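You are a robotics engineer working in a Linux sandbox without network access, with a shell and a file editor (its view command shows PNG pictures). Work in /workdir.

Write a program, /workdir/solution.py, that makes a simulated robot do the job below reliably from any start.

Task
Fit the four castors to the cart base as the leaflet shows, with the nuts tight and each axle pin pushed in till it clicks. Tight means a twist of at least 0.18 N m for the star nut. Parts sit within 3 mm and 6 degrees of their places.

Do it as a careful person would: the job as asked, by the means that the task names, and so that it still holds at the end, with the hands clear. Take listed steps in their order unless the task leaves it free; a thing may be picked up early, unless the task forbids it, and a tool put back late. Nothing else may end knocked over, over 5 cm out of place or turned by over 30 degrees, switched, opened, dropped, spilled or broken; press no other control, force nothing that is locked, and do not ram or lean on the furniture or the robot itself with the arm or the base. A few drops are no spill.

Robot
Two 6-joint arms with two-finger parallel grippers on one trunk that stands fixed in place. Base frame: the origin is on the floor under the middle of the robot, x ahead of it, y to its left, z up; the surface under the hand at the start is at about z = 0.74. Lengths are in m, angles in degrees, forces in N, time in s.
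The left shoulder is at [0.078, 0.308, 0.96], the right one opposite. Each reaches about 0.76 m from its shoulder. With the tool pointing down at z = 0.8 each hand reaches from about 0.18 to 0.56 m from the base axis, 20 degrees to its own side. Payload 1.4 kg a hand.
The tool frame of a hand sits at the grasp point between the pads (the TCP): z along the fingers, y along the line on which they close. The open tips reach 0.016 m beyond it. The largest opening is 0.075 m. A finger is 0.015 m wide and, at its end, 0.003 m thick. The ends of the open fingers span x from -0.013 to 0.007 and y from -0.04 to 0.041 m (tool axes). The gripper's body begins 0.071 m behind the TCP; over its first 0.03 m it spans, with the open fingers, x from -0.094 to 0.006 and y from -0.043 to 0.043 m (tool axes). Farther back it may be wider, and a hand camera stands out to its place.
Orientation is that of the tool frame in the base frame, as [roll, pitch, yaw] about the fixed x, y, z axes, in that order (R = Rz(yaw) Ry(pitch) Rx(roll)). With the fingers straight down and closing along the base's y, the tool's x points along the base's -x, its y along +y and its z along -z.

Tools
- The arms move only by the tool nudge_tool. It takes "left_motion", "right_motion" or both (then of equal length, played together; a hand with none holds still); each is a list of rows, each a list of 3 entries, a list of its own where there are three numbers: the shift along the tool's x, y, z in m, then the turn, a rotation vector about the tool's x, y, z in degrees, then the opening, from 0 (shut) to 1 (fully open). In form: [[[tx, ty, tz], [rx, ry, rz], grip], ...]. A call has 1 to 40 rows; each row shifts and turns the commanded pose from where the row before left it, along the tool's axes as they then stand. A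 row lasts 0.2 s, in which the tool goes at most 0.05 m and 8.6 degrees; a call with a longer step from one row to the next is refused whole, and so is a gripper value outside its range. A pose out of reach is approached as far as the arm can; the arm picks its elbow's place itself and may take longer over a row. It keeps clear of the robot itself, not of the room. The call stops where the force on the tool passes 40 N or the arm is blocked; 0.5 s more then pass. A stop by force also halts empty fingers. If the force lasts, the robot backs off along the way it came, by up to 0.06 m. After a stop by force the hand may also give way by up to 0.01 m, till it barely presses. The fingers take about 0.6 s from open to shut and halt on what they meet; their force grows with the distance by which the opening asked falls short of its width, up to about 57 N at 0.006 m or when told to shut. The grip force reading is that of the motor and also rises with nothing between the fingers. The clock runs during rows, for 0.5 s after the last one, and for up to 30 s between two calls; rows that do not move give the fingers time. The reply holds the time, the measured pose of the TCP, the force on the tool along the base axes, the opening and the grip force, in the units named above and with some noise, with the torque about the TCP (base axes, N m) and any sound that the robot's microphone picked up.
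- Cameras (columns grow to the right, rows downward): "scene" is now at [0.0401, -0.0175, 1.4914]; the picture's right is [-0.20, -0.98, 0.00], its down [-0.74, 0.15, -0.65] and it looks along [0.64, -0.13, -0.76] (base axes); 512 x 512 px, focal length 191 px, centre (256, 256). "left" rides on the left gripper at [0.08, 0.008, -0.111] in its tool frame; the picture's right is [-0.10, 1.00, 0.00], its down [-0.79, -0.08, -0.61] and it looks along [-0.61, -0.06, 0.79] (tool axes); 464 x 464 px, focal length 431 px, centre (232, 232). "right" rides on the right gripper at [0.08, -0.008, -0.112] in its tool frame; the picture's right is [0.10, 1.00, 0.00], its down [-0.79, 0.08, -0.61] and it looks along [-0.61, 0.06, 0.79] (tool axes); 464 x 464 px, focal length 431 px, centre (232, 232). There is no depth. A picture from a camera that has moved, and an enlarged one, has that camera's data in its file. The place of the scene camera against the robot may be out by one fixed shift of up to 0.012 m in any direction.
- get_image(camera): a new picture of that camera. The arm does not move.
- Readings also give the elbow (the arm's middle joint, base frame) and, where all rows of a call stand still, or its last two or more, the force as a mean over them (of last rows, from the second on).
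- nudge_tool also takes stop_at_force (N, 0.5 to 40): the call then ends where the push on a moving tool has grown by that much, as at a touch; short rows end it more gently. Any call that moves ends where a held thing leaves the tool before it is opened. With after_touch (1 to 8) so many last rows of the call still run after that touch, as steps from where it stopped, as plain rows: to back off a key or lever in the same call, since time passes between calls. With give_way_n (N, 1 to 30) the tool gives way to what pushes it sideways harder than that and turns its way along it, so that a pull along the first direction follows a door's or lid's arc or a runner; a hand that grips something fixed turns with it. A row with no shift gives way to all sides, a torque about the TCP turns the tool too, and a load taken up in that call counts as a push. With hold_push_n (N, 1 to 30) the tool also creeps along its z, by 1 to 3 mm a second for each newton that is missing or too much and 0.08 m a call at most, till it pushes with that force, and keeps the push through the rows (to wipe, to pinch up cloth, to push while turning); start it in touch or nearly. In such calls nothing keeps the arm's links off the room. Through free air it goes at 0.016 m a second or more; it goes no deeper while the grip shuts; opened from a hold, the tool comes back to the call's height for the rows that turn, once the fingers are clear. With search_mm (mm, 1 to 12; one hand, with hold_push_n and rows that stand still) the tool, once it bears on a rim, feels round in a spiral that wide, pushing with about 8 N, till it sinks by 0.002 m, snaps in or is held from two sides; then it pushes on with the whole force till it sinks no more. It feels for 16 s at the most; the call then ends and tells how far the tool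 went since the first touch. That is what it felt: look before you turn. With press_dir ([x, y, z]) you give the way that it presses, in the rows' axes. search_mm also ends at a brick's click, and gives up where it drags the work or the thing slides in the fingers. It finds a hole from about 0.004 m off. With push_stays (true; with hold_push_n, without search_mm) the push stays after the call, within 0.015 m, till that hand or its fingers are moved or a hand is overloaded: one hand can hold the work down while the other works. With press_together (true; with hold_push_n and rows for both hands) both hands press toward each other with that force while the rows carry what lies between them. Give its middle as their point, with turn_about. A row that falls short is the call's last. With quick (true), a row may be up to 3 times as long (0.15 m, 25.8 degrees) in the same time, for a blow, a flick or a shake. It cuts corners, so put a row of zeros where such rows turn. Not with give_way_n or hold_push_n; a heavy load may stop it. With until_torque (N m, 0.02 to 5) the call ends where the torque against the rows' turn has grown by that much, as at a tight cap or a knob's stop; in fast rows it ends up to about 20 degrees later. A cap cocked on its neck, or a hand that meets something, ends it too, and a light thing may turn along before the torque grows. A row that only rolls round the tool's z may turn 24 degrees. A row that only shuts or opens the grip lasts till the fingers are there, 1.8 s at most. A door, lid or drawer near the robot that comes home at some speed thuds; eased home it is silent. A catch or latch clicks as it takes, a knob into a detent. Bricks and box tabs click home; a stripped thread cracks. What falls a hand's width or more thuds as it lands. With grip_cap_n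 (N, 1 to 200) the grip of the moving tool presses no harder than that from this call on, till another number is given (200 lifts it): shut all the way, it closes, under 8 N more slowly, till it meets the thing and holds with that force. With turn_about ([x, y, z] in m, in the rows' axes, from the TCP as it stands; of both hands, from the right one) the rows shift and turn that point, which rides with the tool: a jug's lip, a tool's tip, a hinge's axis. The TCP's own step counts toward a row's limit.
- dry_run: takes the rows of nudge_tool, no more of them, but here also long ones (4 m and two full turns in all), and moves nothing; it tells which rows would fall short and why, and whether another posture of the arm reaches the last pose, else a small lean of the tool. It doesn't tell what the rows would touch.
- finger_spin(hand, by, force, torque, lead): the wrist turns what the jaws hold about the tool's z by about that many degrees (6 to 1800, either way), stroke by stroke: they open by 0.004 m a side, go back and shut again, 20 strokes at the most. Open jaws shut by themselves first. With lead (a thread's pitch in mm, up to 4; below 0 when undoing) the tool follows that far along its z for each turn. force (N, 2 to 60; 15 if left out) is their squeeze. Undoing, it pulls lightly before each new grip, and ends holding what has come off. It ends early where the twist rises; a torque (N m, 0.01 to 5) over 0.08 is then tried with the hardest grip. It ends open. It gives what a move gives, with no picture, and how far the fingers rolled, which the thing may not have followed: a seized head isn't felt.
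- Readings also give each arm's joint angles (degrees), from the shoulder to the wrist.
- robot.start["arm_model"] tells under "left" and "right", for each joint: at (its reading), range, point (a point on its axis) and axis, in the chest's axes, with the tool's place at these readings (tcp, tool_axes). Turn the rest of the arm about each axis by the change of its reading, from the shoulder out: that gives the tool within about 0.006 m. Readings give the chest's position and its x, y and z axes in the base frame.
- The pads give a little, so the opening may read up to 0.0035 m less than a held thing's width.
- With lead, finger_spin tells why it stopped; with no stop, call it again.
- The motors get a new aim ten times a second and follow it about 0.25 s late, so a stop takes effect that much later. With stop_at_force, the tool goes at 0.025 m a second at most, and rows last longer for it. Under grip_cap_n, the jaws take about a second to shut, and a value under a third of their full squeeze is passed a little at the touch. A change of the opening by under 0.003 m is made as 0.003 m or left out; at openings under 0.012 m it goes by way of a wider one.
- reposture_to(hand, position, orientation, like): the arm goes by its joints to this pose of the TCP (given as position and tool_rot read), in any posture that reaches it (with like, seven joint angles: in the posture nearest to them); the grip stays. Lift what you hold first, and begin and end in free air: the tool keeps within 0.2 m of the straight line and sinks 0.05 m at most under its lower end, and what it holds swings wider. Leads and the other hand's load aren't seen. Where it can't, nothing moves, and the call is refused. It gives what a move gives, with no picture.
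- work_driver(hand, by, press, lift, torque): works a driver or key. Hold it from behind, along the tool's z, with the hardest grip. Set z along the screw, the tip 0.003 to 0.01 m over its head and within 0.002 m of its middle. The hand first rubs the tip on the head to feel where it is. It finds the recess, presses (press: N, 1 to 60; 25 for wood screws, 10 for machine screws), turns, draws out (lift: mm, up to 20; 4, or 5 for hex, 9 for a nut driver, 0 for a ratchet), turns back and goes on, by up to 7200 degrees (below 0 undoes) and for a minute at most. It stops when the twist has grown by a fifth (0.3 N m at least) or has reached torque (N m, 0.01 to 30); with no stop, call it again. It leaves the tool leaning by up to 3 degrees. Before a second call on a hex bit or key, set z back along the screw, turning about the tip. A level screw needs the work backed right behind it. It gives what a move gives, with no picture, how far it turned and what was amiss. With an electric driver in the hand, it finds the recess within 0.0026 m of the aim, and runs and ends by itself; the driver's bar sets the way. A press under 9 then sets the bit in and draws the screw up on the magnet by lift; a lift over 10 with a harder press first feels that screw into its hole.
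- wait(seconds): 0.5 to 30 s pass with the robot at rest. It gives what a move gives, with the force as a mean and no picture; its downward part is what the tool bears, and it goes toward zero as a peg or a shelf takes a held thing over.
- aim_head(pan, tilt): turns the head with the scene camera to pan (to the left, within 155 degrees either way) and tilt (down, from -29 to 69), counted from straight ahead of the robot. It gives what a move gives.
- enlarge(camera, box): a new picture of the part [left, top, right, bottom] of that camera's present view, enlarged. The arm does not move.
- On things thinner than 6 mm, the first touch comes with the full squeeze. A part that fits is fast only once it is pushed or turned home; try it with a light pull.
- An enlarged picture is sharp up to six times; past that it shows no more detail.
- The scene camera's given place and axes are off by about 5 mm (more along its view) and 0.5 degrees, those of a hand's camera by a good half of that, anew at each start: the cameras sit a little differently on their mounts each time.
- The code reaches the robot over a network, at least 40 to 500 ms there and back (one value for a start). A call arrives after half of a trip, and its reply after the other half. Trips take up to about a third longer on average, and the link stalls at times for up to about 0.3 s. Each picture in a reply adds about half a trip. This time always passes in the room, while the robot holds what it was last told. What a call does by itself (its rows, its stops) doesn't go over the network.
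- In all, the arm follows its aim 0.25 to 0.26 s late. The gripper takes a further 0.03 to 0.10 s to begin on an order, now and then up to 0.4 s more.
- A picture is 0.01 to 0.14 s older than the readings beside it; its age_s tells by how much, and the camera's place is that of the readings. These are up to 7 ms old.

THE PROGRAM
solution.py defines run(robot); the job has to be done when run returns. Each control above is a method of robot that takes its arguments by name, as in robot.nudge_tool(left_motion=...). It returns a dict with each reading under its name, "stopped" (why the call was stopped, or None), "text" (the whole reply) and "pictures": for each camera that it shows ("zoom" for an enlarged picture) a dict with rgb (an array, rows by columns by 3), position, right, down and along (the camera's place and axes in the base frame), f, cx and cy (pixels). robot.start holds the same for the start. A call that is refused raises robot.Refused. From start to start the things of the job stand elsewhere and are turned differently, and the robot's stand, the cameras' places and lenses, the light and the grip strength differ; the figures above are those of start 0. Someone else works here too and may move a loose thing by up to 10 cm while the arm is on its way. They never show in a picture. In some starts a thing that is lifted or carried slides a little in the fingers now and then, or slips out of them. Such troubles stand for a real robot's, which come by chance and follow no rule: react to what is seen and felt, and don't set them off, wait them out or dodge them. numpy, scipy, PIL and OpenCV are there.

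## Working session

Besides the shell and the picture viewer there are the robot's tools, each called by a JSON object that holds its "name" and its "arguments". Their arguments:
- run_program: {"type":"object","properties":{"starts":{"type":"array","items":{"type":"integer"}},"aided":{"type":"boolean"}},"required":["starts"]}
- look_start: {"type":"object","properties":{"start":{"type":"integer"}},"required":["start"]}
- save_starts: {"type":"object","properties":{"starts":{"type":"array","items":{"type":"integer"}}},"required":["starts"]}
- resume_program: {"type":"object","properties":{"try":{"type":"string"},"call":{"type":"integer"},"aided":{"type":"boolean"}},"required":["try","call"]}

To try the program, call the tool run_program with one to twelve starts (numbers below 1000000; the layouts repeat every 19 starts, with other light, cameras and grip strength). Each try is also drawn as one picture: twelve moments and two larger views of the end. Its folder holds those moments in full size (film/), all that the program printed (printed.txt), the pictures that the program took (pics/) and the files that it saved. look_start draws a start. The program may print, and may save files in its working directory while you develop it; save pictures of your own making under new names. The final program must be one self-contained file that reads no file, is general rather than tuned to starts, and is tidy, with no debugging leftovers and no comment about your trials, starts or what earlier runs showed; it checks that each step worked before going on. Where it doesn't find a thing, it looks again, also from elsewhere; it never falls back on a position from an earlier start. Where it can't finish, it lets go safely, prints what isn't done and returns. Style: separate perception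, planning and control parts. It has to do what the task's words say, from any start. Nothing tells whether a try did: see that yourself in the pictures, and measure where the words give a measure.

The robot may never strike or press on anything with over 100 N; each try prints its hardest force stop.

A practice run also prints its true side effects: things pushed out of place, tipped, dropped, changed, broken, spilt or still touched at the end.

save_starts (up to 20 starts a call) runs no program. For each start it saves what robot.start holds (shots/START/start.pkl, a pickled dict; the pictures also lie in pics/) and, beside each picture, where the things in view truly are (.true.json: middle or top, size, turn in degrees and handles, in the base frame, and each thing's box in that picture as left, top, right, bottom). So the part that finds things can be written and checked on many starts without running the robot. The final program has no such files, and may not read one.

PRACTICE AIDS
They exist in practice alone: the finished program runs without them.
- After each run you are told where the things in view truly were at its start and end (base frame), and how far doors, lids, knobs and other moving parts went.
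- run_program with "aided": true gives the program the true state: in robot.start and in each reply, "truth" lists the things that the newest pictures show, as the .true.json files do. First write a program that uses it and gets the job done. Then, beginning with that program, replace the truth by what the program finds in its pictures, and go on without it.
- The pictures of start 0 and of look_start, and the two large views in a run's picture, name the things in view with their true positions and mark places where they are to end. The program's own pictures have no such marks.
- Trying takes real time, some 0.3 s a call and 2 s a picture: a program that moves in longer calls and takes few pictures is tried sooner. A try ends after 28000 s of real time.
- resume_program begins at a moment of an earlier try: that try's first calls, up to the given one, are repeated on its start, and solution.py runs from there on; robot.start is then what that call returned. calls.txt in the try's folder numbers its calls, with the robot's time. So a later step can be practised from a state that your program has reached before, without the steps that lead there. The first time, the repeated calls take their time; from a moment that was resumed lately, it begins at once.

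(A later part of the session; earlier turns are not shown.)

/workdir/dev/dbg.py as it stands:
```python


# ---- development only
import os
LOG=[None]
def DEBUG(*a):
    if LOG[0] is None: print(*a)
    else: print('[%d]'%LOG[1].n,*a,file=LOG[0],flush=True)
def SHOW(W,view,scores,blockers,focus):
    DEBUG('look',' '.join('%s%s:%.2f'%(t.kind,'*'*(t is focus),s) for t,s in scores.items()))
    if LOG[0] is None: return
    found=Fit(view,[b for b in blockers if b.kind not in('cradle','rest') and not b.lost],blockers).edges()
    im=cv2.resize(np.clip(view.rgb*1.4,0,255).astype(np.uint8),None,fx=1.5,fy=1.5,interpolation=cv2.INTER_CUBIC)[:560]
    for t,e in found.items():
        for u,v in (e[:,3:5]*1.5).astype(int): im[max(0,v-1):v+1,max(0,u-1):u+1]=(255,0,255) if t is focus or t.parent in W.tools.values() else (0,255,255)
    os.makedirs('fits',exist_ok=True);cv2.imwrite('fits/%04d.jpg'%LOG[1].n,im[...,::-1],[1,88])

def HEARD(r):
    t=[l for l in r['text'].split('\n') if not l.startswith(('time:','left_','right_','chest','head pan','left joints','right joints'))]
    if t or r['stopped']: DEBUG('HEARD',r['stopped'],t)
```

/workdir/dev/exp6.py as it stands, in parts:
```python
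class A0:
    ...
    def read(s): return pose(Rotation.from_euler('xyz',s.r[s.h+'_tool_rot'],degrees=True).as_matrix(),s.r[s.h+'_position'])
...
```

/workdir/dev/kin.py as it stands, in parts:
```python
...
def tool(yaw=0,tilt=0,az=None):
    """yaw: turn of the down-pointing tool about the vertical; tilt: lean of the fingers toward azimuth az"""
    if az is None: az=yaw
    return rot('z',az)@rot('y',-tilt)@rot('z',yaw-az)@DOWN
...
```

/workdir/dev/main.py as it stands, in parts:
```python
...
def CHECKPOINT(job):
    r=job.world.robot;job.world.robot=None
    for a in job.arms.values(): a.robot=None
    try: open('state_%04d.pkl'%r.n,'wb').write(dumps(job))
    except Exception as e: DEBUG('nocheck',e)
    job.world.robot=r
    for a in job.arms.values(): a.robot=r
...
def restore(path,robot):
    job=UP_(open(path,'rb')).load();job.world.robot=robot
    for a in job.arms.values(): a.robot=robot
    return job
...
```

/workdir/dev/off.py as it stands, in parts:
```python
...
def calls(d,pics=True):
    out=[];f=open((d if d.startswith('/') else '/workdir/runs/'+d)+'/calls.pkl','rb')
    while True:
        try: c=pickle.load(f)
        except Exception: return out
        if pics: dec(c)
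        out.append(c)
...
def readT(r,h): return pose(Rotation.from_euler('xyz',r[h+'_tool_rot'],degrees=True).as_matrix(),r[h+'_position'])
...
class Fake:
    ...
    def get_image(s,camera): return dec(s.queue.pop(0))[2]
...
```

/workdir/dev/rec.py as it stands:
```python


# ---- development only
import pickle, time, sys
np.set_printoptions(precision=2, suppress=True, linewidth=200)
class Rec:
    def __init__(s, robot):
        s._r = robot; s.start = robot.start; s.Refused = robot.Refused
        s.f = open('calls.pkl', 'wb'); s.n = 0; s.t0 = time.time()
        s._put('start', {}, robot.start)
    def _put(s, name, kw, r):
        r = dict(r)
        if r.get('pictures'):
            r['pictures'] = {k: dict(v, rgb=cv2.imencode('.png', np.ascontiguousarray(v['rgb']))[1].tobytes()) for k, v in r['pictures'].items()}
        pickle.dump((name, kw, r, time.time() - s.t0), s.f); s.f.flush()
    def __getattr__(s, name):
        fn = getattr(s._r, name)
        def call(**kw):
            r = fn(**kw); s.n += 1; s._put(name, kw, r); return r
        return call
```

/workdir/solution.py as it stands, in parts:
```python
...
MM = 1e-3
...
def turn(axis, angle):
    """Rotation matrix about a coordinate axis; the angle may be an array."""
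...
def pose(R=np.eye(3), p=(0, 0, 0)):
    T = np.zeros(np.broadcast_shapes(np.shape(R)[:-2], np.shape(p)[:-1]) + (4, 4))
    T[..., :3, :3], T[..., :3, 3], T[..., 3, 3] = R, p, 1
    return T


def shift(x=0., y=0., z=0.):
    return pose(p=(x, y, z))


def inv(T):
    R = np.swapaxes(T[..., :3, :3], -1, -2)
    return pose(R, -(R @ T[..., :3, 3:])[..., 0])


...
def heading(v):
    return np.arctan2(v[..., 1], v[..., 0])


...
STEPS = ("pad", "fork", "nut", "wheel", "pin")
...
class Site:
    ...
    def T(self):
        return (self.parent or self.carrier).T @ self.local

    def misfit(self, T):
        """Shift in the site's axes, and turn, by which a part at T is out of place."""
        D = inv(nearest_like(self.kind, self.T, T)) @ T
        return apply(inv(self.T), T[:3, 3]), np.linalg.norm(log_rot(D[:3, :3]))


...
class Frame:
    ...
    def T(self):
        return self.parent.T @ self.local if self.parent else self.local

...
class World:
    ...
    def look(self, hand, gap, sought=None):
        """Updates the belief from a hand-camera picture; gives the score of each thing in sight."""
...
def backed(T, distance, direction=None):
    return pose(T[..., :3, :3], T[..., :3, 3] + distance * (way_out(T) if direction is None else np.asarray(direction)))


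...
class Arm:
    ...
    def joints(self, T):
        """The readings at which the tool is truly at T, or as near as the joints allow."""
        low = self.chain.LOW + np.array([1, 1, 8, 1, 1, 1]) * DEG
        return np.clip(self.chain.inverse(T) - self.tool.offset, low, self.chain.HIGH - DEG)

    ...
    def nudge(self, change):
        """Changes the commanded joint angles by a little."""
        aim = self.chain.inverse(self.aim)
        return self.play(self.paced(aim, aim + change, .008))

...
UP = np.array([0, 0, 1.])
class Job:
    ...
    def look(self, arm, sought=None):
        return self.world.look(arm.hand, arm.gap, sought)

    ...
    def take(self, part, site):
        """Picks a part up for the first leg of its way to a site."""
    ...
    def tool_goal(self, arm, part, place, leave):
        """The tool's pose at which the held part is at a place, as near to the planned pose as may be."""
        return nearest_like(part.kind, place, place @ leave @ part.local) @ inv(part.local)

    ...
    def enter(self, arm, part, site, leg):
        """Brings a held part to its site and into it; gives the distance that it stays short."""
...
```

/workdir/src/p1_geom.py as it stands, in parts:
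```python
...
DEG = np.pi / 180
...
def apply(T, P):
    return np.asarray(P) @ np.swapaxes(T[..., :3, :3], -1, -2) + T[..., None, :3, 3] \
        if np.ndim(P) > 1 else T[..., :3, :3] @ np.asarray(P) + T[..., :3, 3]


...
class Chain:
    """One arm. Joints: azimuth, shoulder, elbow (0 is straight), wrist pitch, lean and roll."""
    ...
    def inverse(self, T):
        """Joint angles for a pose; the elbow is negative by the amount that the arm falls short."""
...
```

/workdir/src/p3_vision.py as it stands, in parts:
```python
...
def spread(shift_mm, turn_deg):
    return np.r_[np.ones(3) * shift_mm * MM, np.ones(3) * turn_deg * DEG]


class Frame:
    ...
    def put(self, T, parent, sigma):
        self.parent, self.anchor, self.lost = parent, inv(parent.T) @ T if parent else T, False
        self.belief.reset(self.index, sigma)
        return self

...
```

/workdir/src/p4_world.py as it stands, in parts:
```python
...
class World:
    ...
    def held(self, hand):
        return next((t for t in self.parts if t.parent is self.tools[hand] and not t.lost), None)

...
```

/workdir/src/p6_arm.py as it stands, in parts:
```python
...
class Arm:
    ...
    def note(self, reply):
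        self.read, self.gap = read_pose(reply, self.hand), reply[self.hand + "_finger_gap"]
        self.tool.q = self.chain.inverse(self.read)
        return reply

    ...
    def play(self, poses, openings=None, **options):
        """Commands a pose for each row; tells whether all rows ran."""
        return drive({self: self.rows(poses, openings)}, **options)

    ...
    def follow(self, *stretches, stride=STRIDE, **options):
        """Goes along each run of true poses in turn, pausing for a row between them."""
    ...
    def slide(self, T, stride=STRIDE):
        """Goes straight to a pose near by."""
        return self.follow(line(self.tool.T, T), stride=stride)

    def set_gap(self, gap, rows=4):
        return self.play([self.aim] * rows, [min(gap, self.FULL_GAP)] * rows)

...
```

{"name": "resume_program", "arguments": {"try": "012_start14", "call": 142, "aided": true}}

```text
start 14: the program ran to its end; ended at 1629 s after 1185 calls; force stops 0; side effects: none; picture: runs/013_start14/film.png
truly, at the start (base frame, m): cart base middle [0.545, -0.03, 0.773], turned -90.0 degrees; bumper pad middle [0.392, 0.348, 0.753], turned -90.0 degrees; castor fork middle [0.392, 0.21, 0.771], turned -90.0 degrees; castor wheel middle [0.392, -0.251, 0.776], turned -90.0 degrees; bumper pad middle [0.474, 0.348, 0.753], turned -90.0 degrees; castor fork middle [0.474, 0.21, 0.771], turned -90.0 degrees; castor wheel middle [0.474, -0.251, 0.776], turned -90.0 degrees; bumper pad middle [0.556, 0.348, 0.753], turned -90.0 degrees; castor fork middle [0.556, 0.21, 0.771], turned -90.0 degrees; castor wheel middle [0.556, -0.251, 0.776], turned -90.0 degrees; bumper pad middle [0.655, 0.318, 0.753], turned 21.0 degrees; castor fork middle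 [0.638, 0.21, 0.771], turned -90.0 degrees; castor wheel middle [0.638, -0.251, 0.776], turned -90.0 degrees; star nut middle [0.411, -0.504, 0.748], turned -16.0 degrees; axle pin middle [0.397, -0.335, 0.763], turned -90.0 degrees; star nut middle [0.537, -0.483, 0.751], turned -66.0 degrees
truly, at the end (base frame, m): cart base middle [0.435, -0.009, 0.773], turned -90.0 degrees; bumper pad middle [0.357, 0.088, 0.779], turned 92.0 degrees; castor fork middle [0.376, 0.026, 0.804], turned 122.0 degrees; bumper pad middle [0.475, 0.349, 0.753], turned -90.0 degrees; castor fork middle [0.475, 0.211, 0.771], turned -90.0 degrees; bumper pad middle [0.557, 0.349, 0.753], turned -90.0 degrees; bumper pad middle [0.656, 0.318, 0.753], turned 21.0 degrees; castor fork middle [0.639, 0.211, 0.771], turned -90.0 degrees; castor wheel middle [0.639, -0.25, 0.776], turned -90.0 degrees; star nut middle [0.537, -0.483, 0.751], turned -66.0 degrees; star nut middle [0.494, -0.423, 0.757], turned -44.0 degrees; axle pin middle [0.561, -0.335, 0.763], turned -88.0 degrees; star nut middle [0.625, -0.376, 0.757], turned -8.0 degrees; castor kit board middle [0.516, -0.029, 0.753], turned -90.0 degrees
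```

```bash
cd /workdir && grep -v "glide\|look " runs/013_start14/log.txt | cut -c1-230 | head -n 50
```

```text
[142] route nut (-1, 1) start 0.0 end 0.0 total 0.0 right 2 0 0
[146] hover change [-4.87 -0.15  0.2   0.02  0.02 -0.  ]
[157] gripped nut gap 27.2
[159] held nut 0.72 gap 27.2 vs grip [ 0.48  0.09  1.05 -0.47 -0.22 -0.  ]
[159] arc [(-180, 0.0, 93), (-165, 0.3, 108), (-150, inf, 117), (-135, inf, 117), (-120, inf, 117), (-105, inf, 117), (-90, inf, -117), (-75, inf, -117), (-60, inf, -117), (-45, inf, -117), (-30, 0.2, -107), (-15, 0.5, -92), (0, 0
[159] stroke -30 90
[161] held nut 0.73 gap 27.2 vs grip [ 0.47  0.12  1.12 -0.54 -0.    0.  ]
[170] gate nut [-0.87  1.52 14.93] 0.3886724345485222
[173] entered nut left 11.1 [-0.71  1.61 11.81] 0.27203265748616373
[174] truth (array([351.,  57., 806.]), None, 1)
[176] end 0 True u [-0.27  1.31 -1.4   0.7  -0.13  0.54] tq [-0.01 -0.05 -0.02] F [-1.66 -1.77  0.4 ] gap 27.2 pos [-2.99 -1.33 33.52] yaw -133.8
[178] truth (array([350.,   8., 783.]), None, 180)
[180] back u [-0.26  0.93  0.66  1.46 -0.14 -0.45] tq [ 0.01  0.11 -0.05] F [1.37 1.89 3.08] gap 40.2 pos [ 7.82 10.66 19.78] yaw -14.8
[182] shut u [-0.17  0.89  0.55 -1.33 -0.79 -0.4 ] tq [ 0.18 -0.02 -0.05] F [-0.49 -0.13  4.13] gap 5.2 pos [ 2.99 -1.07 18.46] yaw -14.8
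[184]  slow -30 True u [-0.1  -0.02 -0.38  0.49 -0.69 -0.33] tq [ 0.2  -0.17 -0.04] F [-0.14 -0.64 -0.82] gap 5.2 pos [ 2.88 -1.67 19.35] yaw -14.8
[186]  slow -27 True u [-0.06  0.17 -0.73  0.72 -0.46  0.49] tq [ 0.15 -0.13  0.09] F [-0.58 -1.48 -1.9 ] gap 5.2 pos [ 2.37 -1.49 19.19] yaw -17.0
[188]  slow -24 True u [-0.05  0.19 -0.75  0.65 -0.38  0.9 ] tq [ 0.14 -0.09  0.1 ] F [-0.34 -1.76 -2.15] gap 5.2 pos [ 2.19 -1.5  19.18] yaw -19.6
[190]  slow -21 True u [-0.01  0.13 -0.59  0.49 -0.21  0.73] tq [ 0.13 -0.1   0.13] F [-0.45 -1.37 -1.6 ] gap 5.2 pos [ 2.01 -1.51 19.27] yaw -22.8
[192]  slow -18 True u [ 0.08  0.23 -0.74  0.61 -0.02  0.61] tq [ 0.13 -0.08  0.03] F [-0.93 -1.87 -2.12] gap 5.2 pos [ 2.02 -1.95 19.23] yaw -26.0
[194]  slow -15 True u [ 0.09  0.47 -1.16  0.99 -0.02  0.82] tq [ 0.01 -0.02  0.08] F [-0.68 -1.06 -1.32] gap 5.2 pos [ 2.01 -2.18 19.29] yaw -28.8
[196]  slow -12 True u [ 0.03  0.54 -1.26  1.14  0.04  0.45] tq [-0.02  0.02  0.05] F [ 0.16 -0.96 -0.75] gap 5.2 pos [ 1.44 -1.92 19.36] yaw -32.1
[198]  slow -9 True u [ 0.07  0.37 -0.98  0.83  0.04  0.5 ] tq [0.06 0.   0.04] F [ 0.14 -0.59 -0.97] gap 5.2 pos [ 1.63 -2.24 19.25] yaw -35.1
[200]  slow -6 True u [ 0.05  0.73 -1.61  1.43  0.1   0.56] tq [-0.04  0.05 -0.01] F [ 0.   -0.64 -0.78] gap 5.2 pos [ 1.22 -2.2  19.28] yaw -38.0
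[202]  slow -3 True u [ 0.05  0.44 -1.08  0.92  0.03  0.38] tq [0.05 0.02 0.  ] F [-0.2  -0.66 -0.92] gap 5.2 pos [ 1.32 -2.42 19.28] yaw -41.2
[204]  slow 0 True u [-0.02  0.15 -0.57  0.3   0.03  0.42] tq [ 0.1  -0.1   0.05] F [-0.23 -1.27 -1.45] gap 5.2 pos [ 0.64 -2.43 19.29] yaw -44.1
[206]  slow 3 True u [-0.09  0.53 -1.29  0.95 -0.01  0.64] tq [0.12 0.   0.08] F [-0.77 -2.1  -1.83] gap 5.2 pos [ 0.2  -2.39 19.21] yaw -46.8
[208]  slow 6 True u [-0.09  0.61 -1.46  1.04 -0.08  0.94] tq [ 0.06 -0.06  0.07] F [-1.05 -1.84 -1.79] gap 5.2 pos [ 0.26 -2.73 19.16] yaw -49.5
[210]  slow 9 True u [-0.06  0.49 -1.26  0.87 -0.12  0.88] tq [ 0.03 -0.08  0.11] F [-0.77 -1.85 -1.84] gap 5.2 pos [ 0.52 -2.98 19.11] yaw -52.6
[212]  slow 12 True u [-0.17  0.44 -1.14  0.76 -0.28  0.67] tq [0.03 0.   0.02] F [-0.78 -2.03 -1.82] gap 5.2 pos [ 0.11 -2.72 19.38] yaw -55.7
[214]  slow 15 True u [-0.09  0.14 -0.57  0.32 -0.25  0.56] tq [-0.03 -0.05  0.02] F [-0.3  -0.47 -0.85] gap 5.2 pos [ 0.66 -2.76 19.43] yaw -58.9
[216]  slow 18 True u [-0.2   0.32 -0.91  0.56 -0.34  0.66] tq [0.   0.02 0.05] F [-0.46 -0.97 -1.03] gap 5.2 pos [ 0.01 -2.72 19.45] yaw -61.7
[218]  slow 21 True u [-0.17  0.18 -0.61  0.46 -0.31  0.39] tq [-0.04  0.02 -0.02] F [ 0.26  0.36 -0.54] gap 5.0 pos [ 0.35 -2.28 19.56] yaw -65.0
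[220]  slow 24 True u [-0.14  0.29 -0.83  0.58 -0.35  0.42] tq [-0.05 -0.06  0.06] F [-0.79 -0.68 -0.55] gap 5.0 pos [ 0.27 -2.85 19.48] yaw -68.0
[222]  slow 27 True u [-0.26 -0.06 -0.27  0.02 -0.49  0.51] tq [ 0.   -0.03  0.04] F [-1.04 -1.96 -1.81] gap 5.2 pos [-0.27 -2.68 19.35] yaw -70.8
[224]  slow 30 True u [-0.26  0.24 -0.8   0.53 -0.49  0.71] tq [-0.1   0.04  0.07] F [-0.92 -1.35 -1.02] gap 5.2 pos [-0.17 -2.66 19.32] yaw -73.6
[226]  slow 33 True u [-0.23  0.3  -0.88  0.62 -0.44  0.73] tq [-0.16  0.04  0.09] F [-0.25 -0.6  -0.74] gap 5.0 pos [-0.17 -2.64 19.4 ] yaw -76.6
[228]  slow 36 True u [-0.3   0.25 -0.83  0.54 -0.53  0.87] tq [-0.12  0.07  0.09] F [-0.76 -1.55 -1.03] gap 5.0 pos [-0.46 -2.59 19.32] yaw -79.4
[230]  slow 39 True u [-0.33  0.21 -0.73  0.55 -0.62  0.95] tq [-0.09  0.06  0.13] F [ 0.15 -0.39 -0.29] gap 5.0 pos [-0.16 -2.26 19.41] yaw -82.3
[232]  slow 42 True u [-0.23 -0.04 -0.25  0.22 -0.49  0.75] tq [-0.13  0.03  0.08] F [0.15 0.61 0.26] gap 5.0 pos [ 0.12 -2.23 19.38] yaw -85.6
[234]  slow 45 True u [-0.15  0.17 -0.61  0.42 -0.22  0.73] tq [-0.05  0.02  0.11] F [-1.33 -2.   -1.71] gap 5.0 pos [-0.43 -2.52 19.41] yaw -88.7
[236]  slow 48 True u [-0.28 -0.22  0.12 -0.14 -0.38  0.81] tq [-0.07  0.07  0.08] F [ 0.74  0.47 -0.26] gap 5.0 pos [-0.61 -1.85 19.54] yaw -91.5
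[238]  slow 51 True u [-0.21  0.1  -0.49  0.35 -0.28  0.87] tq [-0.03  0.05  0.05] F [-0.43 -0.72 -0.82] gap 5.0 pos [-0.68 -2.26 19.36] yaw -94.5
[240]  slow 54 True u [-0.19  0.12 -0.52  0.4  -0.3   0.5 ] tq [-0.03  0.04  0.03] F [-0.53 -0.87 -0.86] gap 5.0 pos [-0.83 -2.25 19.41] yaw -97.9
[242]  slow 57 True u [-0.18 -0.05 -0.22  0.09 -0.28  0.71] tq [-0.03  0.11 -0.02] F [-0.94 -1.97 -1.38] gap 5.0 pos [-0.87 -2.5  19.39] yaw -100.7
[244]  slow 60 True u [-0.24 -0.14  0.01  0.09 -0.24  0.66] tq [-0.04  0.14  0.09] F [1.04 0.97 0.09] gap 5.0 pos [-0.91 -1.38 19.52] yaw -103.7
[246]  slow 63 True u [-0.2  -0.23  0.18 -0.08 -0.17  0.99] tq [-0.05  0.09  0.11] F [ 0.33  0.54 -0.47] gap 5.0 pos [-0.78 -1.54 19.57] yaw -106.4
[248]  slow 66 True u [-0.22  0.05 -0.42  0.31 -0.16  0.98] tq [0.03 0.09 0.12] F [-1.42 -2.25 -1.27] gap 5.0 pos [-1.47 -2.04 19.2 ] yaw -109.4
[250]  slow 69 True u [-0.18  0.08 -0.47  0.29 -0.18  1.02] tq [0.   0.08 0.08] F [-1.21 -1.86 -1.31] gap 5.0 pos [-1.45 -2.41 19.25] yaw -112.4
[252]  slow 72 True u [-0.34  0.11 -0.5   0.41 -0.46  1.05] tq [0.04 0.16 0.06] F [ 0.36 -0.37 -0.17] gap 5.0 pos [-1.61 -1.79 19.31] yaw -115.2
[254]  slow 75 True u [-0.14  0.28 -0.76  0.73 -0.14  0.86] tq [-0.06  0.09  0.08] F [1.89 1.84 0.73] gap 5.0 pos [-1.06 -1.79 19.35] yaw -118.6
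```

```bash
cd /workdir && cat > /tmp/n.py <<'E'
exec(open('/workdir/dev/off.py').read())
C=calls('013_start14',False)
R=[c[2] for c in C[10:] if 'left_position' in c[2]]
print(len(R),[k for k in R[0]])
for k in ('left_position','left_tool_rot','left_joint angles','left_elbow','left_finger_gap','left_wrist_torque','left_ft_force'):
    a=np.array([r[k] for r in R]);a=np.unwrap(a,period=360,axis=0)
    print(k,a.std(0)*(1e3 if 'pos' in k or 'elbow' in k or 'gap' in k else 1),np.corrcoef(a.reshape(len(a),-1)[1:,0],a.reshape(len(a),-1)[:-1,0])[0,1].round(2))
S=calls('012_start14',False)[0][2]
ch=Chain(S,'right')
q=np.array([ch.inverse(readT(r,'right')) for r in R])/DEG
j=np.array([r['right_joint angles'] for r in R])
print(q[100],j[100]);
jj=np.c_[j[:,0],j[:,1],j[:,3],j[:,4],j[:,5]-90,j[:,6]]
for s in (1,-1):
  d=q-s*jj;print(d.mean(0),d.std(0))
E
python3 /tmp/n.py
```

```text
1155 ['stopped', 'text', 'time', 'left_position', 'left_tool_rot', 'left_ft_force', 'left_wrist_torque', 'left_finger_gap', 'left_grip_force', 'left_joint angles', 'left_elbow', 'right_position', 'right_tool_rot', 'right_ft_force', 'right_wrist_torque', 'right_finger_gap', 'right_grip_force', 'right_joint angles', 'right_elbow', "right joints allow a turn about the tool's z of", 'chest position', 'chest axes', 'head pan, tilt', 'truth', 'pictures']
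left_position [0.1  0.17 0.05] 0.96
left_tool_rot [0.03 0.02 0.04] 0.98
left_joint angles [0.03 0.03 0.   0.03 0.02 0.03 0.05] 0.98
left_elbow [0.11 0.1  0.19] 0.89
left_finger_gap 6.938893903907228e-15 nan
left_wrist_torque [0.02 0.02 0.02] 0.01
left_ft_force [0.51 0.5  0.51] 0.04
[50.97 58.6  42.76 76.49 -1.94  1.57] [51.  58.6  0.  56.5 62.8 88.1  1.6]
[ -0.    -0.   -13.76  13.76   0.     0.  ] [0.03 0.05 0.09 0.07 0.04 0.04]
[ 109.09  106.58  117.64  132.29   -3.7  -101.27] [12.2  10.38 20.11  8.74  1.12 70.96]
numpy/lib/_function_base_impl.py:3065: RuntimeWarning: invalid value encountered in divide
  c /= stddev[:, None]
```

```bash
cd /workdir && cat > /tmp/n.py <<'E'
exec(open('/workdir/dev/off.py').read())
C=calls('013_start14',False)
S=calls('012_start14',False)[0][2]
ch=Chain(S,'right')
for i in range(183-142,207-142):
    n,kw,r,t=C[i]
    if 'right_position' in r: print(i+142,n[:5],len(kw.get('right_motion',[])),r['time'],ch.inverse(readT(r,'right'))/DEG,np.array(r['right_joint angles'])[[0,1,3,4,5,6]],np.array(r['right_position'])*1e3)
print(C[187-142][1]);print(C[187-142][2]['text'][-300:])
E
python3 /tmp/n.py
```

```text
183 nudge 1 244.5 [  55.91   44.82   68.56   64.71   -1.29 -106.36] [  55.9   44.8   82.4   50.9   88.7 -106.4] [348.6  57.8 806.5]
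184 wait 0 245.8 [  55.95   44.73   68.7    64.56   -1.32 -106.41] [  56.    44.8   82.4   50.9   88.7 -106.4] [348.3  58.1 806.6]
185 nudge 1 246.9 [  56.07   45.02   68.21   64.75   -1.43 -104.08] [  56.1   45.    82.1   50.9   88.6 -104.1] [347.4  58.3 806.3]
186 wait 0 248.2 [  56.     44.98   68.25   64.69   -1.56 -104.15] [  56.    45.    82.1   50.9   88.5 -104.1] [347.7  58.3 806.4]
187 nudge 1 249.2 [  56.05   45.41   67.48   65.09   -1.64 -101.5 ] [  56.1   45.4   81.3   51.3   88.4 -101.5] [347.4  58.2 806.2]
188 wait 0 250.5 [  56.06   45.42   67.44   65.12   -1.64 -101.49] [  56.1   45.4   81.3   51.3   88.4 -101.5] [347.4  58.3 806.3]
189 nudge 1 251.4 [ 56.06  45.95  66.39  65.69  -1.8  -98.28] [ 56.1  45.9  80.2  51.9  88.2 -98.3] [347.3  58.3 806.4]
190 wait 0 252.8 [ 56.08  45.94  66.45  65.65  -1.8  -98.26] [ 56.1  45.9  80.2  51.9  88.2 -98.3] [347.1  58.3 806.3]
191 nudge 1 253.9 [ 56.04  46.39  65.64  66.04  -1.98 -95.1 ] [ 56.1  46.3  79.5  52.2  88.  -95.1] [346.9  57.8 806. ]
192 wait 0 255.2 [ 56.03  46.32  65.74  65.92  -1.99 -95.1 ] [ 56.1  46.3  79.5  52.2  88.  -95.1] [347.   57.9 806.2]
193 nudge 1 256.2 [ 56.    46.56  65.27  65.96  -2.09 -92.32] [ 56.   46.5  79.2  52.1  87.9 -92.3] [346.9  57.7 806.2]
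194 wait 0 257.6 [ 56.04  46.56  65.28  65.94  -1.99 -92.28] [ 56.   46.5  79.2  52.1  88.  -92.3] [346.9  57.7 806.2]
195 nudge 1 258.6 [ 56.09  46.99  64.48  66.19  -2.06 -89.02] [ 56.1  47.   78.3  52.4  88.  -89. ] [346.4  58.  806.1]
196 wait 0 259.9 [ 56.11  46.97  64.5   66.19  -2.06 -88.9 ] [ 56.1  47.   78.3  52.4  88.  -89. ] [346.2  58.  806.2]
197 nudge 1 260.9 [ 55.97  47.61  63.35  66.8   -2.04 -85.85] [ 55.9  47.6  77.1  53.   87.9 -85.9] [347.1  57.4 806.1]
198 wait 0 262.2 [ 56.07  47.63  63.31  66.9   -2.05 -85.95] [ 56.1  47.6  77.1  53.1  87.9 -85.9] [346.3  57.7 806. ]
199 nudge 1 263.2 [ 56.08  47.77  63.02  66.74  -2.12 -83.03] [ 56.1  47.8  76.8  53.   87.9 -83. ] [345.8  57.8 806.1]
200 wait 0 264.5 [ 56.08  47.78  63.03  66.72  -2.12 -83.03] [ 56.1  47.8  76.8  53.   87.9 -83. ] [345.8  57.8 806. ]
201 nudge 1 265.5 [ 55.96  48.58  61.55  67.68  -2.05 -79.87] [ 56.   48.6  75.3  53.9  87.9 -79.8] [346.4  57.2 806. ]
202 wait 0 266.8 [ 56.05  48.57  61.59  67.65  -2.05 -79.88] [ 56.   48.6  75.3  53.9  87.9 -79.8] [345.8  57.6 805.9]
203 nudge 1 267.8 [ 56.08  49.39  60.14  68.76  -2.07 -76.96] [ 56.1  49.4  73.8  55.   87.9 -77. ] [344.7  57.4 805.6]
204 wait 0 269.2 [ 56.07  49.36  60.15  68.68  -2.05 -76.97] [ 56.1  49.4  73.8  55.   87.9 -77. ] [345.   57.6 805.8]
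205 nudge 1 270.2 [ 56.12  49.51  59.9   68.49  -1.9  -74.21] [ 56.1  49.6  73.5  54.8  88.  -74.2] [344.5  57.7 805.7]
206 wait 0 271.5 [ 56.09  49.48  59.94  68.46  -2.   -74.24] [ 56.1  49.6  73.5  54.8  88.  -74.2] [344.5  57.7 805.7]
{'right_motion': [[[-0.00011939819312650757, 0.00014909091398115915, 9.553050801847096e-05], [-0.0023071435138124004, -0.0029188698302043824, 3.0000976460339204], 0.0]]}
.0
right_joint angles: [56.1, 45.4, 0.0, 81.3, 51.3, 88.4, -101.5]
right_elbow: [0.1758, -0.128, 1.146]
right joints allow a turn about the tool's z of: [220.0, -10.0]
chest position: [0.0001, -0.0001, 0.96]
chest axes: [[1.0, 0.0, 0.0], [0.0, 1.0, 0.0], [0.0, 0.0, 1.0]]
head pan, tilt: [-0.1, 55.9]
```

```bash
cd /workdir && cat > dev/expb.sh <<'E'
#!/bin/bash
# expb.sh FILE STATE
cd /workdir; cat src/p*.py dev/rec.py dev/dbg.py > solution.py; echo "KINDS=STEPS;SITES=None;STATE='/workdir/runs/$2.pkl'" >> solution.py; sed '/^def run/,$d' dev/main.py >> solution.py; cat dev/expc.py $1 >> solution.py; python3 -m py_compile solution.py
E
chmod +x dev/expb.sh
cat > dev/expc.py <<'E'
def truthof(robot,arm,name,near):
    r=robot.get_image(camera=arm.hand)
    c=[t for t in r.get('truth',[]) if t['name']==name]
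    if not c: return None
    t=min(c,key=lambda t:np.linalg.norm(np.array(t['centre'])-near));return np.array(t['centre'])*1e3,t.get('yaw'),t.get('tilt')
def begin(robot):
    robot=Rec(robot);LOG[:]=[open('log.txt','w'),robot]
    robot.n=int(STATE[-8:-4]);job=restore(STATE,robot);return robot,job,job.world
E
cat > dev/exp7.py <<'E'
def run(robot):
    robot,job,W=begin(robot)
    site=[s for s in W.sites if s.kind=='nut' and s.corner==(-1,1)][0]
    part=min([p for p in W.parts if p.kind=='nut' and not p.lost],key=lambda p:p.T[0,3])
    leg=job.take(part,site);arm=job.arms[leg.hand]
    leg.leave=pose(turn('z',20*DEG))@leg.leave
    job.enter(arm,part,site,leg)
    job.leg=leg;CHECKPOINT(job)
    def rd(tag):
        DEBUG(tag,'nut',site.misfit(part.T)[0]/MM,'%.1f'%(site.misfit(part.T)[1]/DEG),'u',(arm.chain.inverse(arm.aim)-arm.tool.q)/DEG,'aimz %.1f'%((arm.aim[2,3]-arm.read[2,3])/MM),'gap %.1f'%(arm.gap/MM),'yaw %.1f'%(heading(arm.tool.T[:3,0])/DEG))
    def step(turn_,dz,gain=.8):
        want=job.tool_goal(arm,part,site.T,inv(site.T)@arm.tool.T)
        want[2,3]=arm.tool.T[2,3]
        change=gain*(arm.joints(want)-arm.tool.q)
        c=site.T[:3,3]
        further=backed(shift(*c)@pose(turn('z',-turn_*DEG))@shift(*-c)@want,dz*MM,UP)
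        arm.nudge(change+arm.joints(further)-arm.joints(want))
    rd('start')
    for i in range(5):
        step(0,0,1);rd('centre')
    job.look(arm);rd('seen');DEBUG('truth',truthof(robot,arm,'star nut',site.T[:3,3]))
    for i in range(3):
        step(0,-3);rd('press')
    job.look(arm);rd('seen');DEBUG('truth',truthof(robot,arm,'star nut',site.T[:3,3]))
    for i in range(10):
        step(10,0);rd('turn')
        if i%3==0: job.look(arm);rd('seen');DEBUG('truth',truthof(robot,arm,'star nut',site.T[:3,3]))
    CHECKPOINT(job)
    for i in range(5):
        step(0,4,0);rd('lift')
    job.look(arm);rd('seen');DEBUG('truth',truthof(robot,arm,'star nut',site.T[:3,3]))
E
dev/expb.sh dev/exp7.py 012_start14/state_0142
```

```text
(no output)
```

{"name": "resume_program", "arguments": {"try": "012_start14", "call": 142, "aided": true}}

```text
start 14: the program ran to its end; ended at 262 s after 68 calls; force stops 0; side effects: cb nut0 is still touched; picture: runs/014_start14/film.png
truly, at the start (base frame, m): cart base middle [0.545, -0.03, 0.773], turned -90.0 degrees; bumper pad middle [0.392, 0.348, 0.753], turned -90.0 degrees; castor fork middle [0.392, 0.21, 0.771], turned -90.0 degrees; castor wheel middle [0.392, -0.251, 0.776], turned -90.0 degrees; bumper pad middle [0.474, 0.348, 0.753], turned -90.0 degrees; castor fork middle [0.474, 0.21, 0.771], turned -90.0 degrees; castor wheel middle [0.474, -0.251, 0.776], turned -90.0 degrees; bumper pad middle [0.556, 0.348, 0.753], turned -90.0 degrees; castor fork middle [0.556, 0.21, 0.771], turned -90.0 degrees; castor wheel middle [0.556, -0.251, 0.776], turned -90.0 degrees; bumper pad middle [0.655, 0.318, 0.753], turned 21.0 degrees; castor fork middle [0.638, 0.21, 0.771], turned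 -90.0 degrees; castor wheel middle [0.638, -0.251, 0.776], turned -90.0 degrees; star nut middle [0.411, -0.504, 0.748], turned -16.0 degrees; axle pin middle [0.397, -0.335, 0.763], turned -90.0 degrees; star nut middle [0.537, -0.483, 0.751], turned -66.0 degrees
truly, at the end (base frame, m): cart base middle [0.431, -0.011, 0.773], turned -89.0 degrees; bumper pad middle [0.351, 0.085, 0.779], turned 91.0 degrees; castor fork middle [0.351, 0.09, 0.805], turned -89.0 degrees; castor wheel middle [0.392, -0.25, 0.776], turned -90.0 degrees; bumper pad middle [0.474, 0.348, 0.753], turned -90.0 degrees; castor fork middle [0.474, 0.21, 0.771], turned -90.0 degrees; castor wheel middle [0.474, -0.25, 0.776], turned -90.0 degrees; bumper pad middle [0.556, 0.348, 0.753], turned -90.0 degrees; castor fork middle [0.556, 0.21, 0.771], turned -90.0 degrees; castor wheel middle [0.556, -0.25, 0.776], turned -90.0 degrees; bumper pad middle [0.655, 0.318, 0.753], turned 21.0 degrees; castor wheel middle [0.638, -0.25, 0.776], turned -90.0 degrees; star nut middle [0.352, 0.055, 0.801], turned -33.0 degrees; axle pin middle [0.397, -0.336, 0.763], turned -88.0 degrees; star nut middle [0.537, -0.483, 0.751], turned -66.0 degrees; axle pin middle [0.479, -0.336, 0.763], turned -88.0 degrees
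```

```bash
cd /workdir; grep -v "glide\|look " runs/014_start14/log.txt | cut -c1-200 | head -n 60
```

```text
[142] route nut (-1, 1) start 0.0 end 0.0 total 0.0 right 2 0 0
[146] hover change [-0.31 -2.6  -0.03  0.02  0.01 -0.  ]
[157] gripped nut gap 27.2
[159] held nut 0.67 gap 27.2 vs grip [ 1.5   0.09 -1.28 -0.17 -0.36 -0.  ]
[161] held nut 0.68 gap 27.2 vs grip [ 1.64  0.11 -1.43 -0.28 -0.13  0.  ]
[170] gate nut [-1.14  0.55 14.02] 0.256393451288685
[173] entered nut left 5.8 [-0.16 -0.37  6.43] 0.1280469674603675
[173] start nut [-0.16 -0.37  6.43] 0.1 u [-0.33  1.07 -0.7   0.39 -0.4  -0.28] aimz -5.0 gap 27.2 yaw -24.1
[174] centre nut [ 0.84 -0.79  5.99] 0.2 u [-0.1   0.92 -0.51  0.18 -0.21 -0.08] aimz -5.0 gap 27.2 yaw -24.1
[175] centre nut [-0.68  0.49  6.22] 0.3 u [-0.18  0.74 -0.11 -0.28 -0.13  0.04] aimz -5.2 gap 27.2 yaw -23.9
[176] centre nut [0.04 0.1  6.61] 0.1 u [-0.19  0.63  0.2  -0.61 -0.14  0.03] aimz -5.6 gap 27.2 yaw -23.9
[177] centre nut [0.01 0.11 6.5 ] 0.2 u [-0.17  0.45  0.52 -0.89 -0.05 -0.05] aimz -5.5 gap 27.2 yaw -24.0
[178] centre nut [0.05 0.1  6.61] 0.1 u [-0.18  0.31  0.8  -1.15 -0.06 -0.06] aimz -5.6 gap 27.2 yaw -24.0
[179] seen nut [-0.2  -0.24  6.38] 0.1 u [-0.29  0.39  0.63 -0.95 -0.07 -0.16] aimz -5.6 gap 27.2 yaw -24.1
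[180] truth (array([352.,  55., 801.]), 66.0, 0)
[181] press nut [ 0.42 -0.87  6.24] 0.2 u [-0.19  0.55  1.05 -1.72 -0.09 -0.07] aimz -8.4 gap 27.2 yaw -24.1
[182] press nut [ 0.58 -0.61  5.82] 0.1 u [-0.15  0.94  0.95 -1.87 -0.18  0.07] aimz -10.9 gap 27.2 yaw -24.0
[183] press nut [ 0.26 -0.3   5.71] 0.1 u [-0.11  1.28  1.05 -2.24 -0.15  0.1 ] aimz -13.8 gap 27.2 yaw -24.0
[184] seen nut [-0.2  -0.17  6.3 ] 0.2 u [-0.29  1.44  0.77 -1.98 -0.25 -0.14] aimz -13.8 gap 27.2 yaw -24.1
[185] truth (array([352.,  55., 801.]), 66.0, 0)
[186] turn nut [ 0.12 -0.64  6.33] 0.3 u [-0.24  1.91 -0.08 -1.29 -0.25  0.27] aimz -14.3 gap 27.2 yaw -33.8
[187] seen nut [-0.11 -0.27  6.45] 0.4 u [-0.3   2.03 -0.36 -0.98 -0.29  0.07] aimz -14.3 gap 27.2 yaw -33.8
[188] truth (array([352.,  55., 801.]), 56.0, 0)
[189] turn nut [ 1.29 -1.51  6.3 ] 0.2 u [-0.1   2.2  -0.72 -0.7  -0.37  0.22] aimz -14.1 gap 27.2 yaw -43.9
[190] turn nut [ 1.02 -1.4   6.01] 0.5 u [-0.12  2.15 -0.78 -0.71 -0.78  0.24] aimz -13.9 gap 27.2 yaw -53.8
[191] turn nut [ 0.66 -0.88  6.29] 0.6 u [-0.15  1.8  -0.13 -1.34 -1.08  0.12] aimz -14.2 gap 27.2 yaw -63.9
[192] seen nut [-0.04 -0.57  6.78] 0.3 u [-0.22  1.79 -0.18 -1.2  -1.17 -0.11] aimz -14.2 gap 27.2 yaw -63.9
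[193] truth (array([352.,  55., 801.]), 26.0, 0)
[194] turn nut [ 0.06 -1.31  6.78] 0.2 u [-0.11  2.01 -0.6  -1.09 -1.04  0.38] aimz -14.1 gap 27.2 yaw -73.5
[195] turn nut [-0.01 -1.25  6.71] 0.5 u [-0.11  1.65 -0.02 -1.73 -1.23  0.29] aimz -14.0 gap 27.2 yaw -83.6
[196] turn nut [-0.16 -1.49  6.71] 0.2 u [-0.06  2.   -0.69 -1.45 -1.19  0.75] aimz -14.0 gap 27.2 yaw -93.2
[197] seen nut [-0.26 -0.58  6.62] 0.1 u [-0.13  1.88 -0.49 -1.48 -1.28  0.64] aimz -14.0 gap 27.2 yaw -93.2
[198] truth (array([352.,  55., 801.]), -3.0, 0)
[199] turn nut [-1.29 -0.53  6.25] 0.2 u [-0.22  1.95 -0.75 -1.48 -1.23  0.7 ] aimz -13.4 gap 27.2 yaw -103.0
[200] turn nut [-0.45 -0.98  6.38] 0.3 u [-0.16  1.91 -0.67 -1.72 -1.21  0.75] aimz -13.5 gap 27.2 yaw -113.0
[201] turn nut [ 0.26 -0.67  6.43] 0.2 u [-0.1   1.77 -0.42 -1.95 -1.22  0.8 ] aimz -13.4 gap 27.2 yaw -123.0
[202] seen nut [-0.53 -0.71  7.06] 0.2 u [-0.14  1.71 -0.26 -2.06 -1.2   0.79] aimz -13.4 gap 27.2 yaw -122.9
[203] truth (array([352.,  55., 801.]), -33.0, 0)
[204] lift nut [-0.35 -1.15  7.26] 0.2 u [-0.07  1.62 -0.95 -1.28 -1.12  0.93] aimz -9.8 gap 27.2 yaw -122.8
[205] lift nut [-0.95 -1.35  7.36] 0.2 u [-0.11  1.63 -1.87 -0.37 -1.12  0.89] aimz -5.9 gap 27.2 yaw -122.8
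[206] lift nut [-1.26 -1.38  7.47] 0.3 u [-0.13  1.36 -2.26  0.2  -1.12  0.77] aimz -2.0 gap 27.2 yaw -122.9
[207] lift nut [-1.19 -1.71  7.71] 0.5 u [-0.1   0.93 -2.32  0.49 -1.13  0.8 ] aimz 1.8 gap 27.2 yaw -122.9
[208] lift nut [-1.19 -1.81  8.21] 0.5 u [-0.09  0.79 -2.86  1.17 -1.13  0.81] aimz 5.4 gap 27.2 yaw -122.9
[209] seen nut [-0.57 -0.86  7.55] 0.2 u [-0.11  0.66 -2.61  1.05 -1.12  0.77] aimz 5.4 gap 27.2 yaw -123.0
[210] truth (array([352.,  55., 801.]), -33.0, 0)
```

```bash
cd /workdir && ls runs/014_start14/*.pkl; cat > dev/exp7.py <<'E'
def run(robot):
    robot,job,W=begin(robot)
    site=[s for s in W.sites if s.kind=='nut' and s.corner==(-1,1)][0]
    leg=job.leg;arm=job.arms[leg.hand];part=W.held(leg.hand)
    local=inv(part.T)@arm.tool.T
    h=part.T[2,3]-site.T[2,3]
    arm.play([arm.read]*2);arm.set_gap(.042,3)
    part.put(part.T,W.base,spread(.5,1))
    yaw0=heading(part.T[:3,0])-heading(site.T[:3,0])
    def at(a,h): return site.T@shift(z=h)@pose(turn('z',yaw0-np.asarray(a)*DEG))@leg.grip.T
    k=min(range(6),key=lambda k:np.abs(at(60*k,h)-arm.tool.T).sum());yaw0-=k*60*DEG
    DEBUG('q6',arm.joints(at(np.array([-180,-120,0,60]),h))[:,5]/DEG)
    def rd(tag):
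        r=robot.wait(seconds=.5);arm.note(r)
        DEBUG(tag,'t %.0f'%r['time'],'u',(arm.chain.inverse(arm.aim)-arm.tool.q)/DEG,'tq',np.array(r[arm.hand+'_wrist_torque']),'gap %.1f'%(arm.gap/MM),'pos',apply(inv(site.T),arm.tool.T[:3,3])/MM,'yaw %.1f'%(heading(arm.tool.T[:3,0])/DEG))
    lo,hi=-120,60;now=0
    for n in range(16):
        arm.TWIST=18*DEG
        arm.follow(at(np.linspace(now,lo,13),h),quick=True)
        rd('back')
        arm.set_gap(0,3)
        arm.TWIST=(14 if n<10 else 7.5)*DEG
        ok=arm.follow(at(np.linspace(lo,hi,13),h),until_torque=.3,**(dict(quick=True) if n<10 else {}));now=hi
        rd('end %d %s'%(n,ok))
        if not ok: break
        arm.set_gap(.042,3);h-=.5*MM
        if n%3==0: DEBUG('truth',truthof(robot,arm,'star nut',site.T[:3,3]))
    CHECKPOINT(job)
    for i in range(14):
        arm.play([arm.aim@pose(turn('z',1.5*DEG))]);rd(' slow')
        if abs((arm.chain.inverse(arm.aim)-arm.tool.q)[5])>9*DEG: break
    arm.play([arm.read]*2);arm.set_gap(.042,3);rd('open')
    DEBUG('truth',truthof(robot,arm,'star nut',site.T[:3,3]),truthof(robot,arm,'cart base',site.T[:3,3]))
    arm.slide(backed(arm.tool.T,.05))
E
dev/expb.sh dev/exp7.py 014_start14/state_0203
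```

```text
runs/014_start14/calls.pkl
runs/014_start14/state_0173.pkl
runs/014_start14/state_0203.pkl
```

{"name": "resume_program", "arguments": {"try": "014_start14", "call": 203, "aided": true}}

```text
start 14: the program ran to its end; ended at 448 s after 111 calls; force stops 0; side effects: none; picture: runs/015_start14/film.png
truly, at the start (base frame, m): cart base middle [0.545, -0.03, 0.773], turned -90.0 degrees; bumper pad middle [0.392, 0.348, 0.753], turned -90.0 degrees; castor fork middle [0.392, 0.21, 0.771], turned -90.0 degrees; castor wheel middle [0.392, -0.251, 0.776], turned -90.0 degrees; bumper pad middle [0.474, 0.348, 0.753], turned -90.0 degrees; castor fork middle [0.474, 0.21, 0.771], turned -90.0 degrees; castor wheel middle [0.474, -0.251, 0.776], turned -90.0 degrees; bumper pad middle [0.556, 0.348, 0.753], turned -90.0 degrees; castor fork middle [0.556, 0.21, 0.771], turned -90.0 degrees; castor wheel middle [0.556, -0.251, 0.776], turned -90.0 degrees; bumper pad middle [0.655, 0.318, 0.753], turned 21.0 degrees; castor fork middle [0.638, 0.21, 0.771], turned -90.0 degrees; castor wheel middle [0.638, -0.251, 0.776], turned -90.0 degrees; star nut middle [0.411, -0.504, 0.748], turned -16.0 degrees; axle pin middle [0.397, -0.335, 0.763], turned -90.0 degrees; star nut middle [0.537, -0.483, 0.751], turned -66.0 degrees
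truly, at the end (base frame, m): cart base middle [0.43, -0.013, 0.773], turned -89.0 degrees; bumper pad middle [0.349, 0.083, 0.779], turned 91.0 degrees; castor fork middle [0.349, 0.087, 0.805], turned -89.0 degrees; bumper pad middle [0.474, 0.348, 0.753], turned -90.0 degrees; castor fork middle [0.474, 0.21, 0.771], turned -90.0 degrees; bumper pad middle [0.556, 0.348, 0.753], turned -90.0 degrees; castor fork middle [0.556, 0.21, 0.771], turned -90.0 degrees; bumper pad middle [0.655, 0.318, 0.753], turned 21.0 degrees; castor wheel middle [0.638, -0.25, 0.776], turned -90.0 degrees; star nut middle [0.35, 0.053, 0.795], turned 43.0 degrees; axle pin middle [0.396, -0.336, 0.763], turned -88.0 degrees; star nut middle [0.537, -0.483, 0.751], turned -66.0 degrees; axle pin middle [0.478, -0.336, 0.763], turned -88.0 degrees; star nut middle [0.494, -0.424, 0.757], turned -44.0 degrees; axle pin middle [0.56, -0.336, 0.763], turned -88.0 degrees; star nut middle [0.625, -0.377, 0.757], turned -8.0 degrees
```

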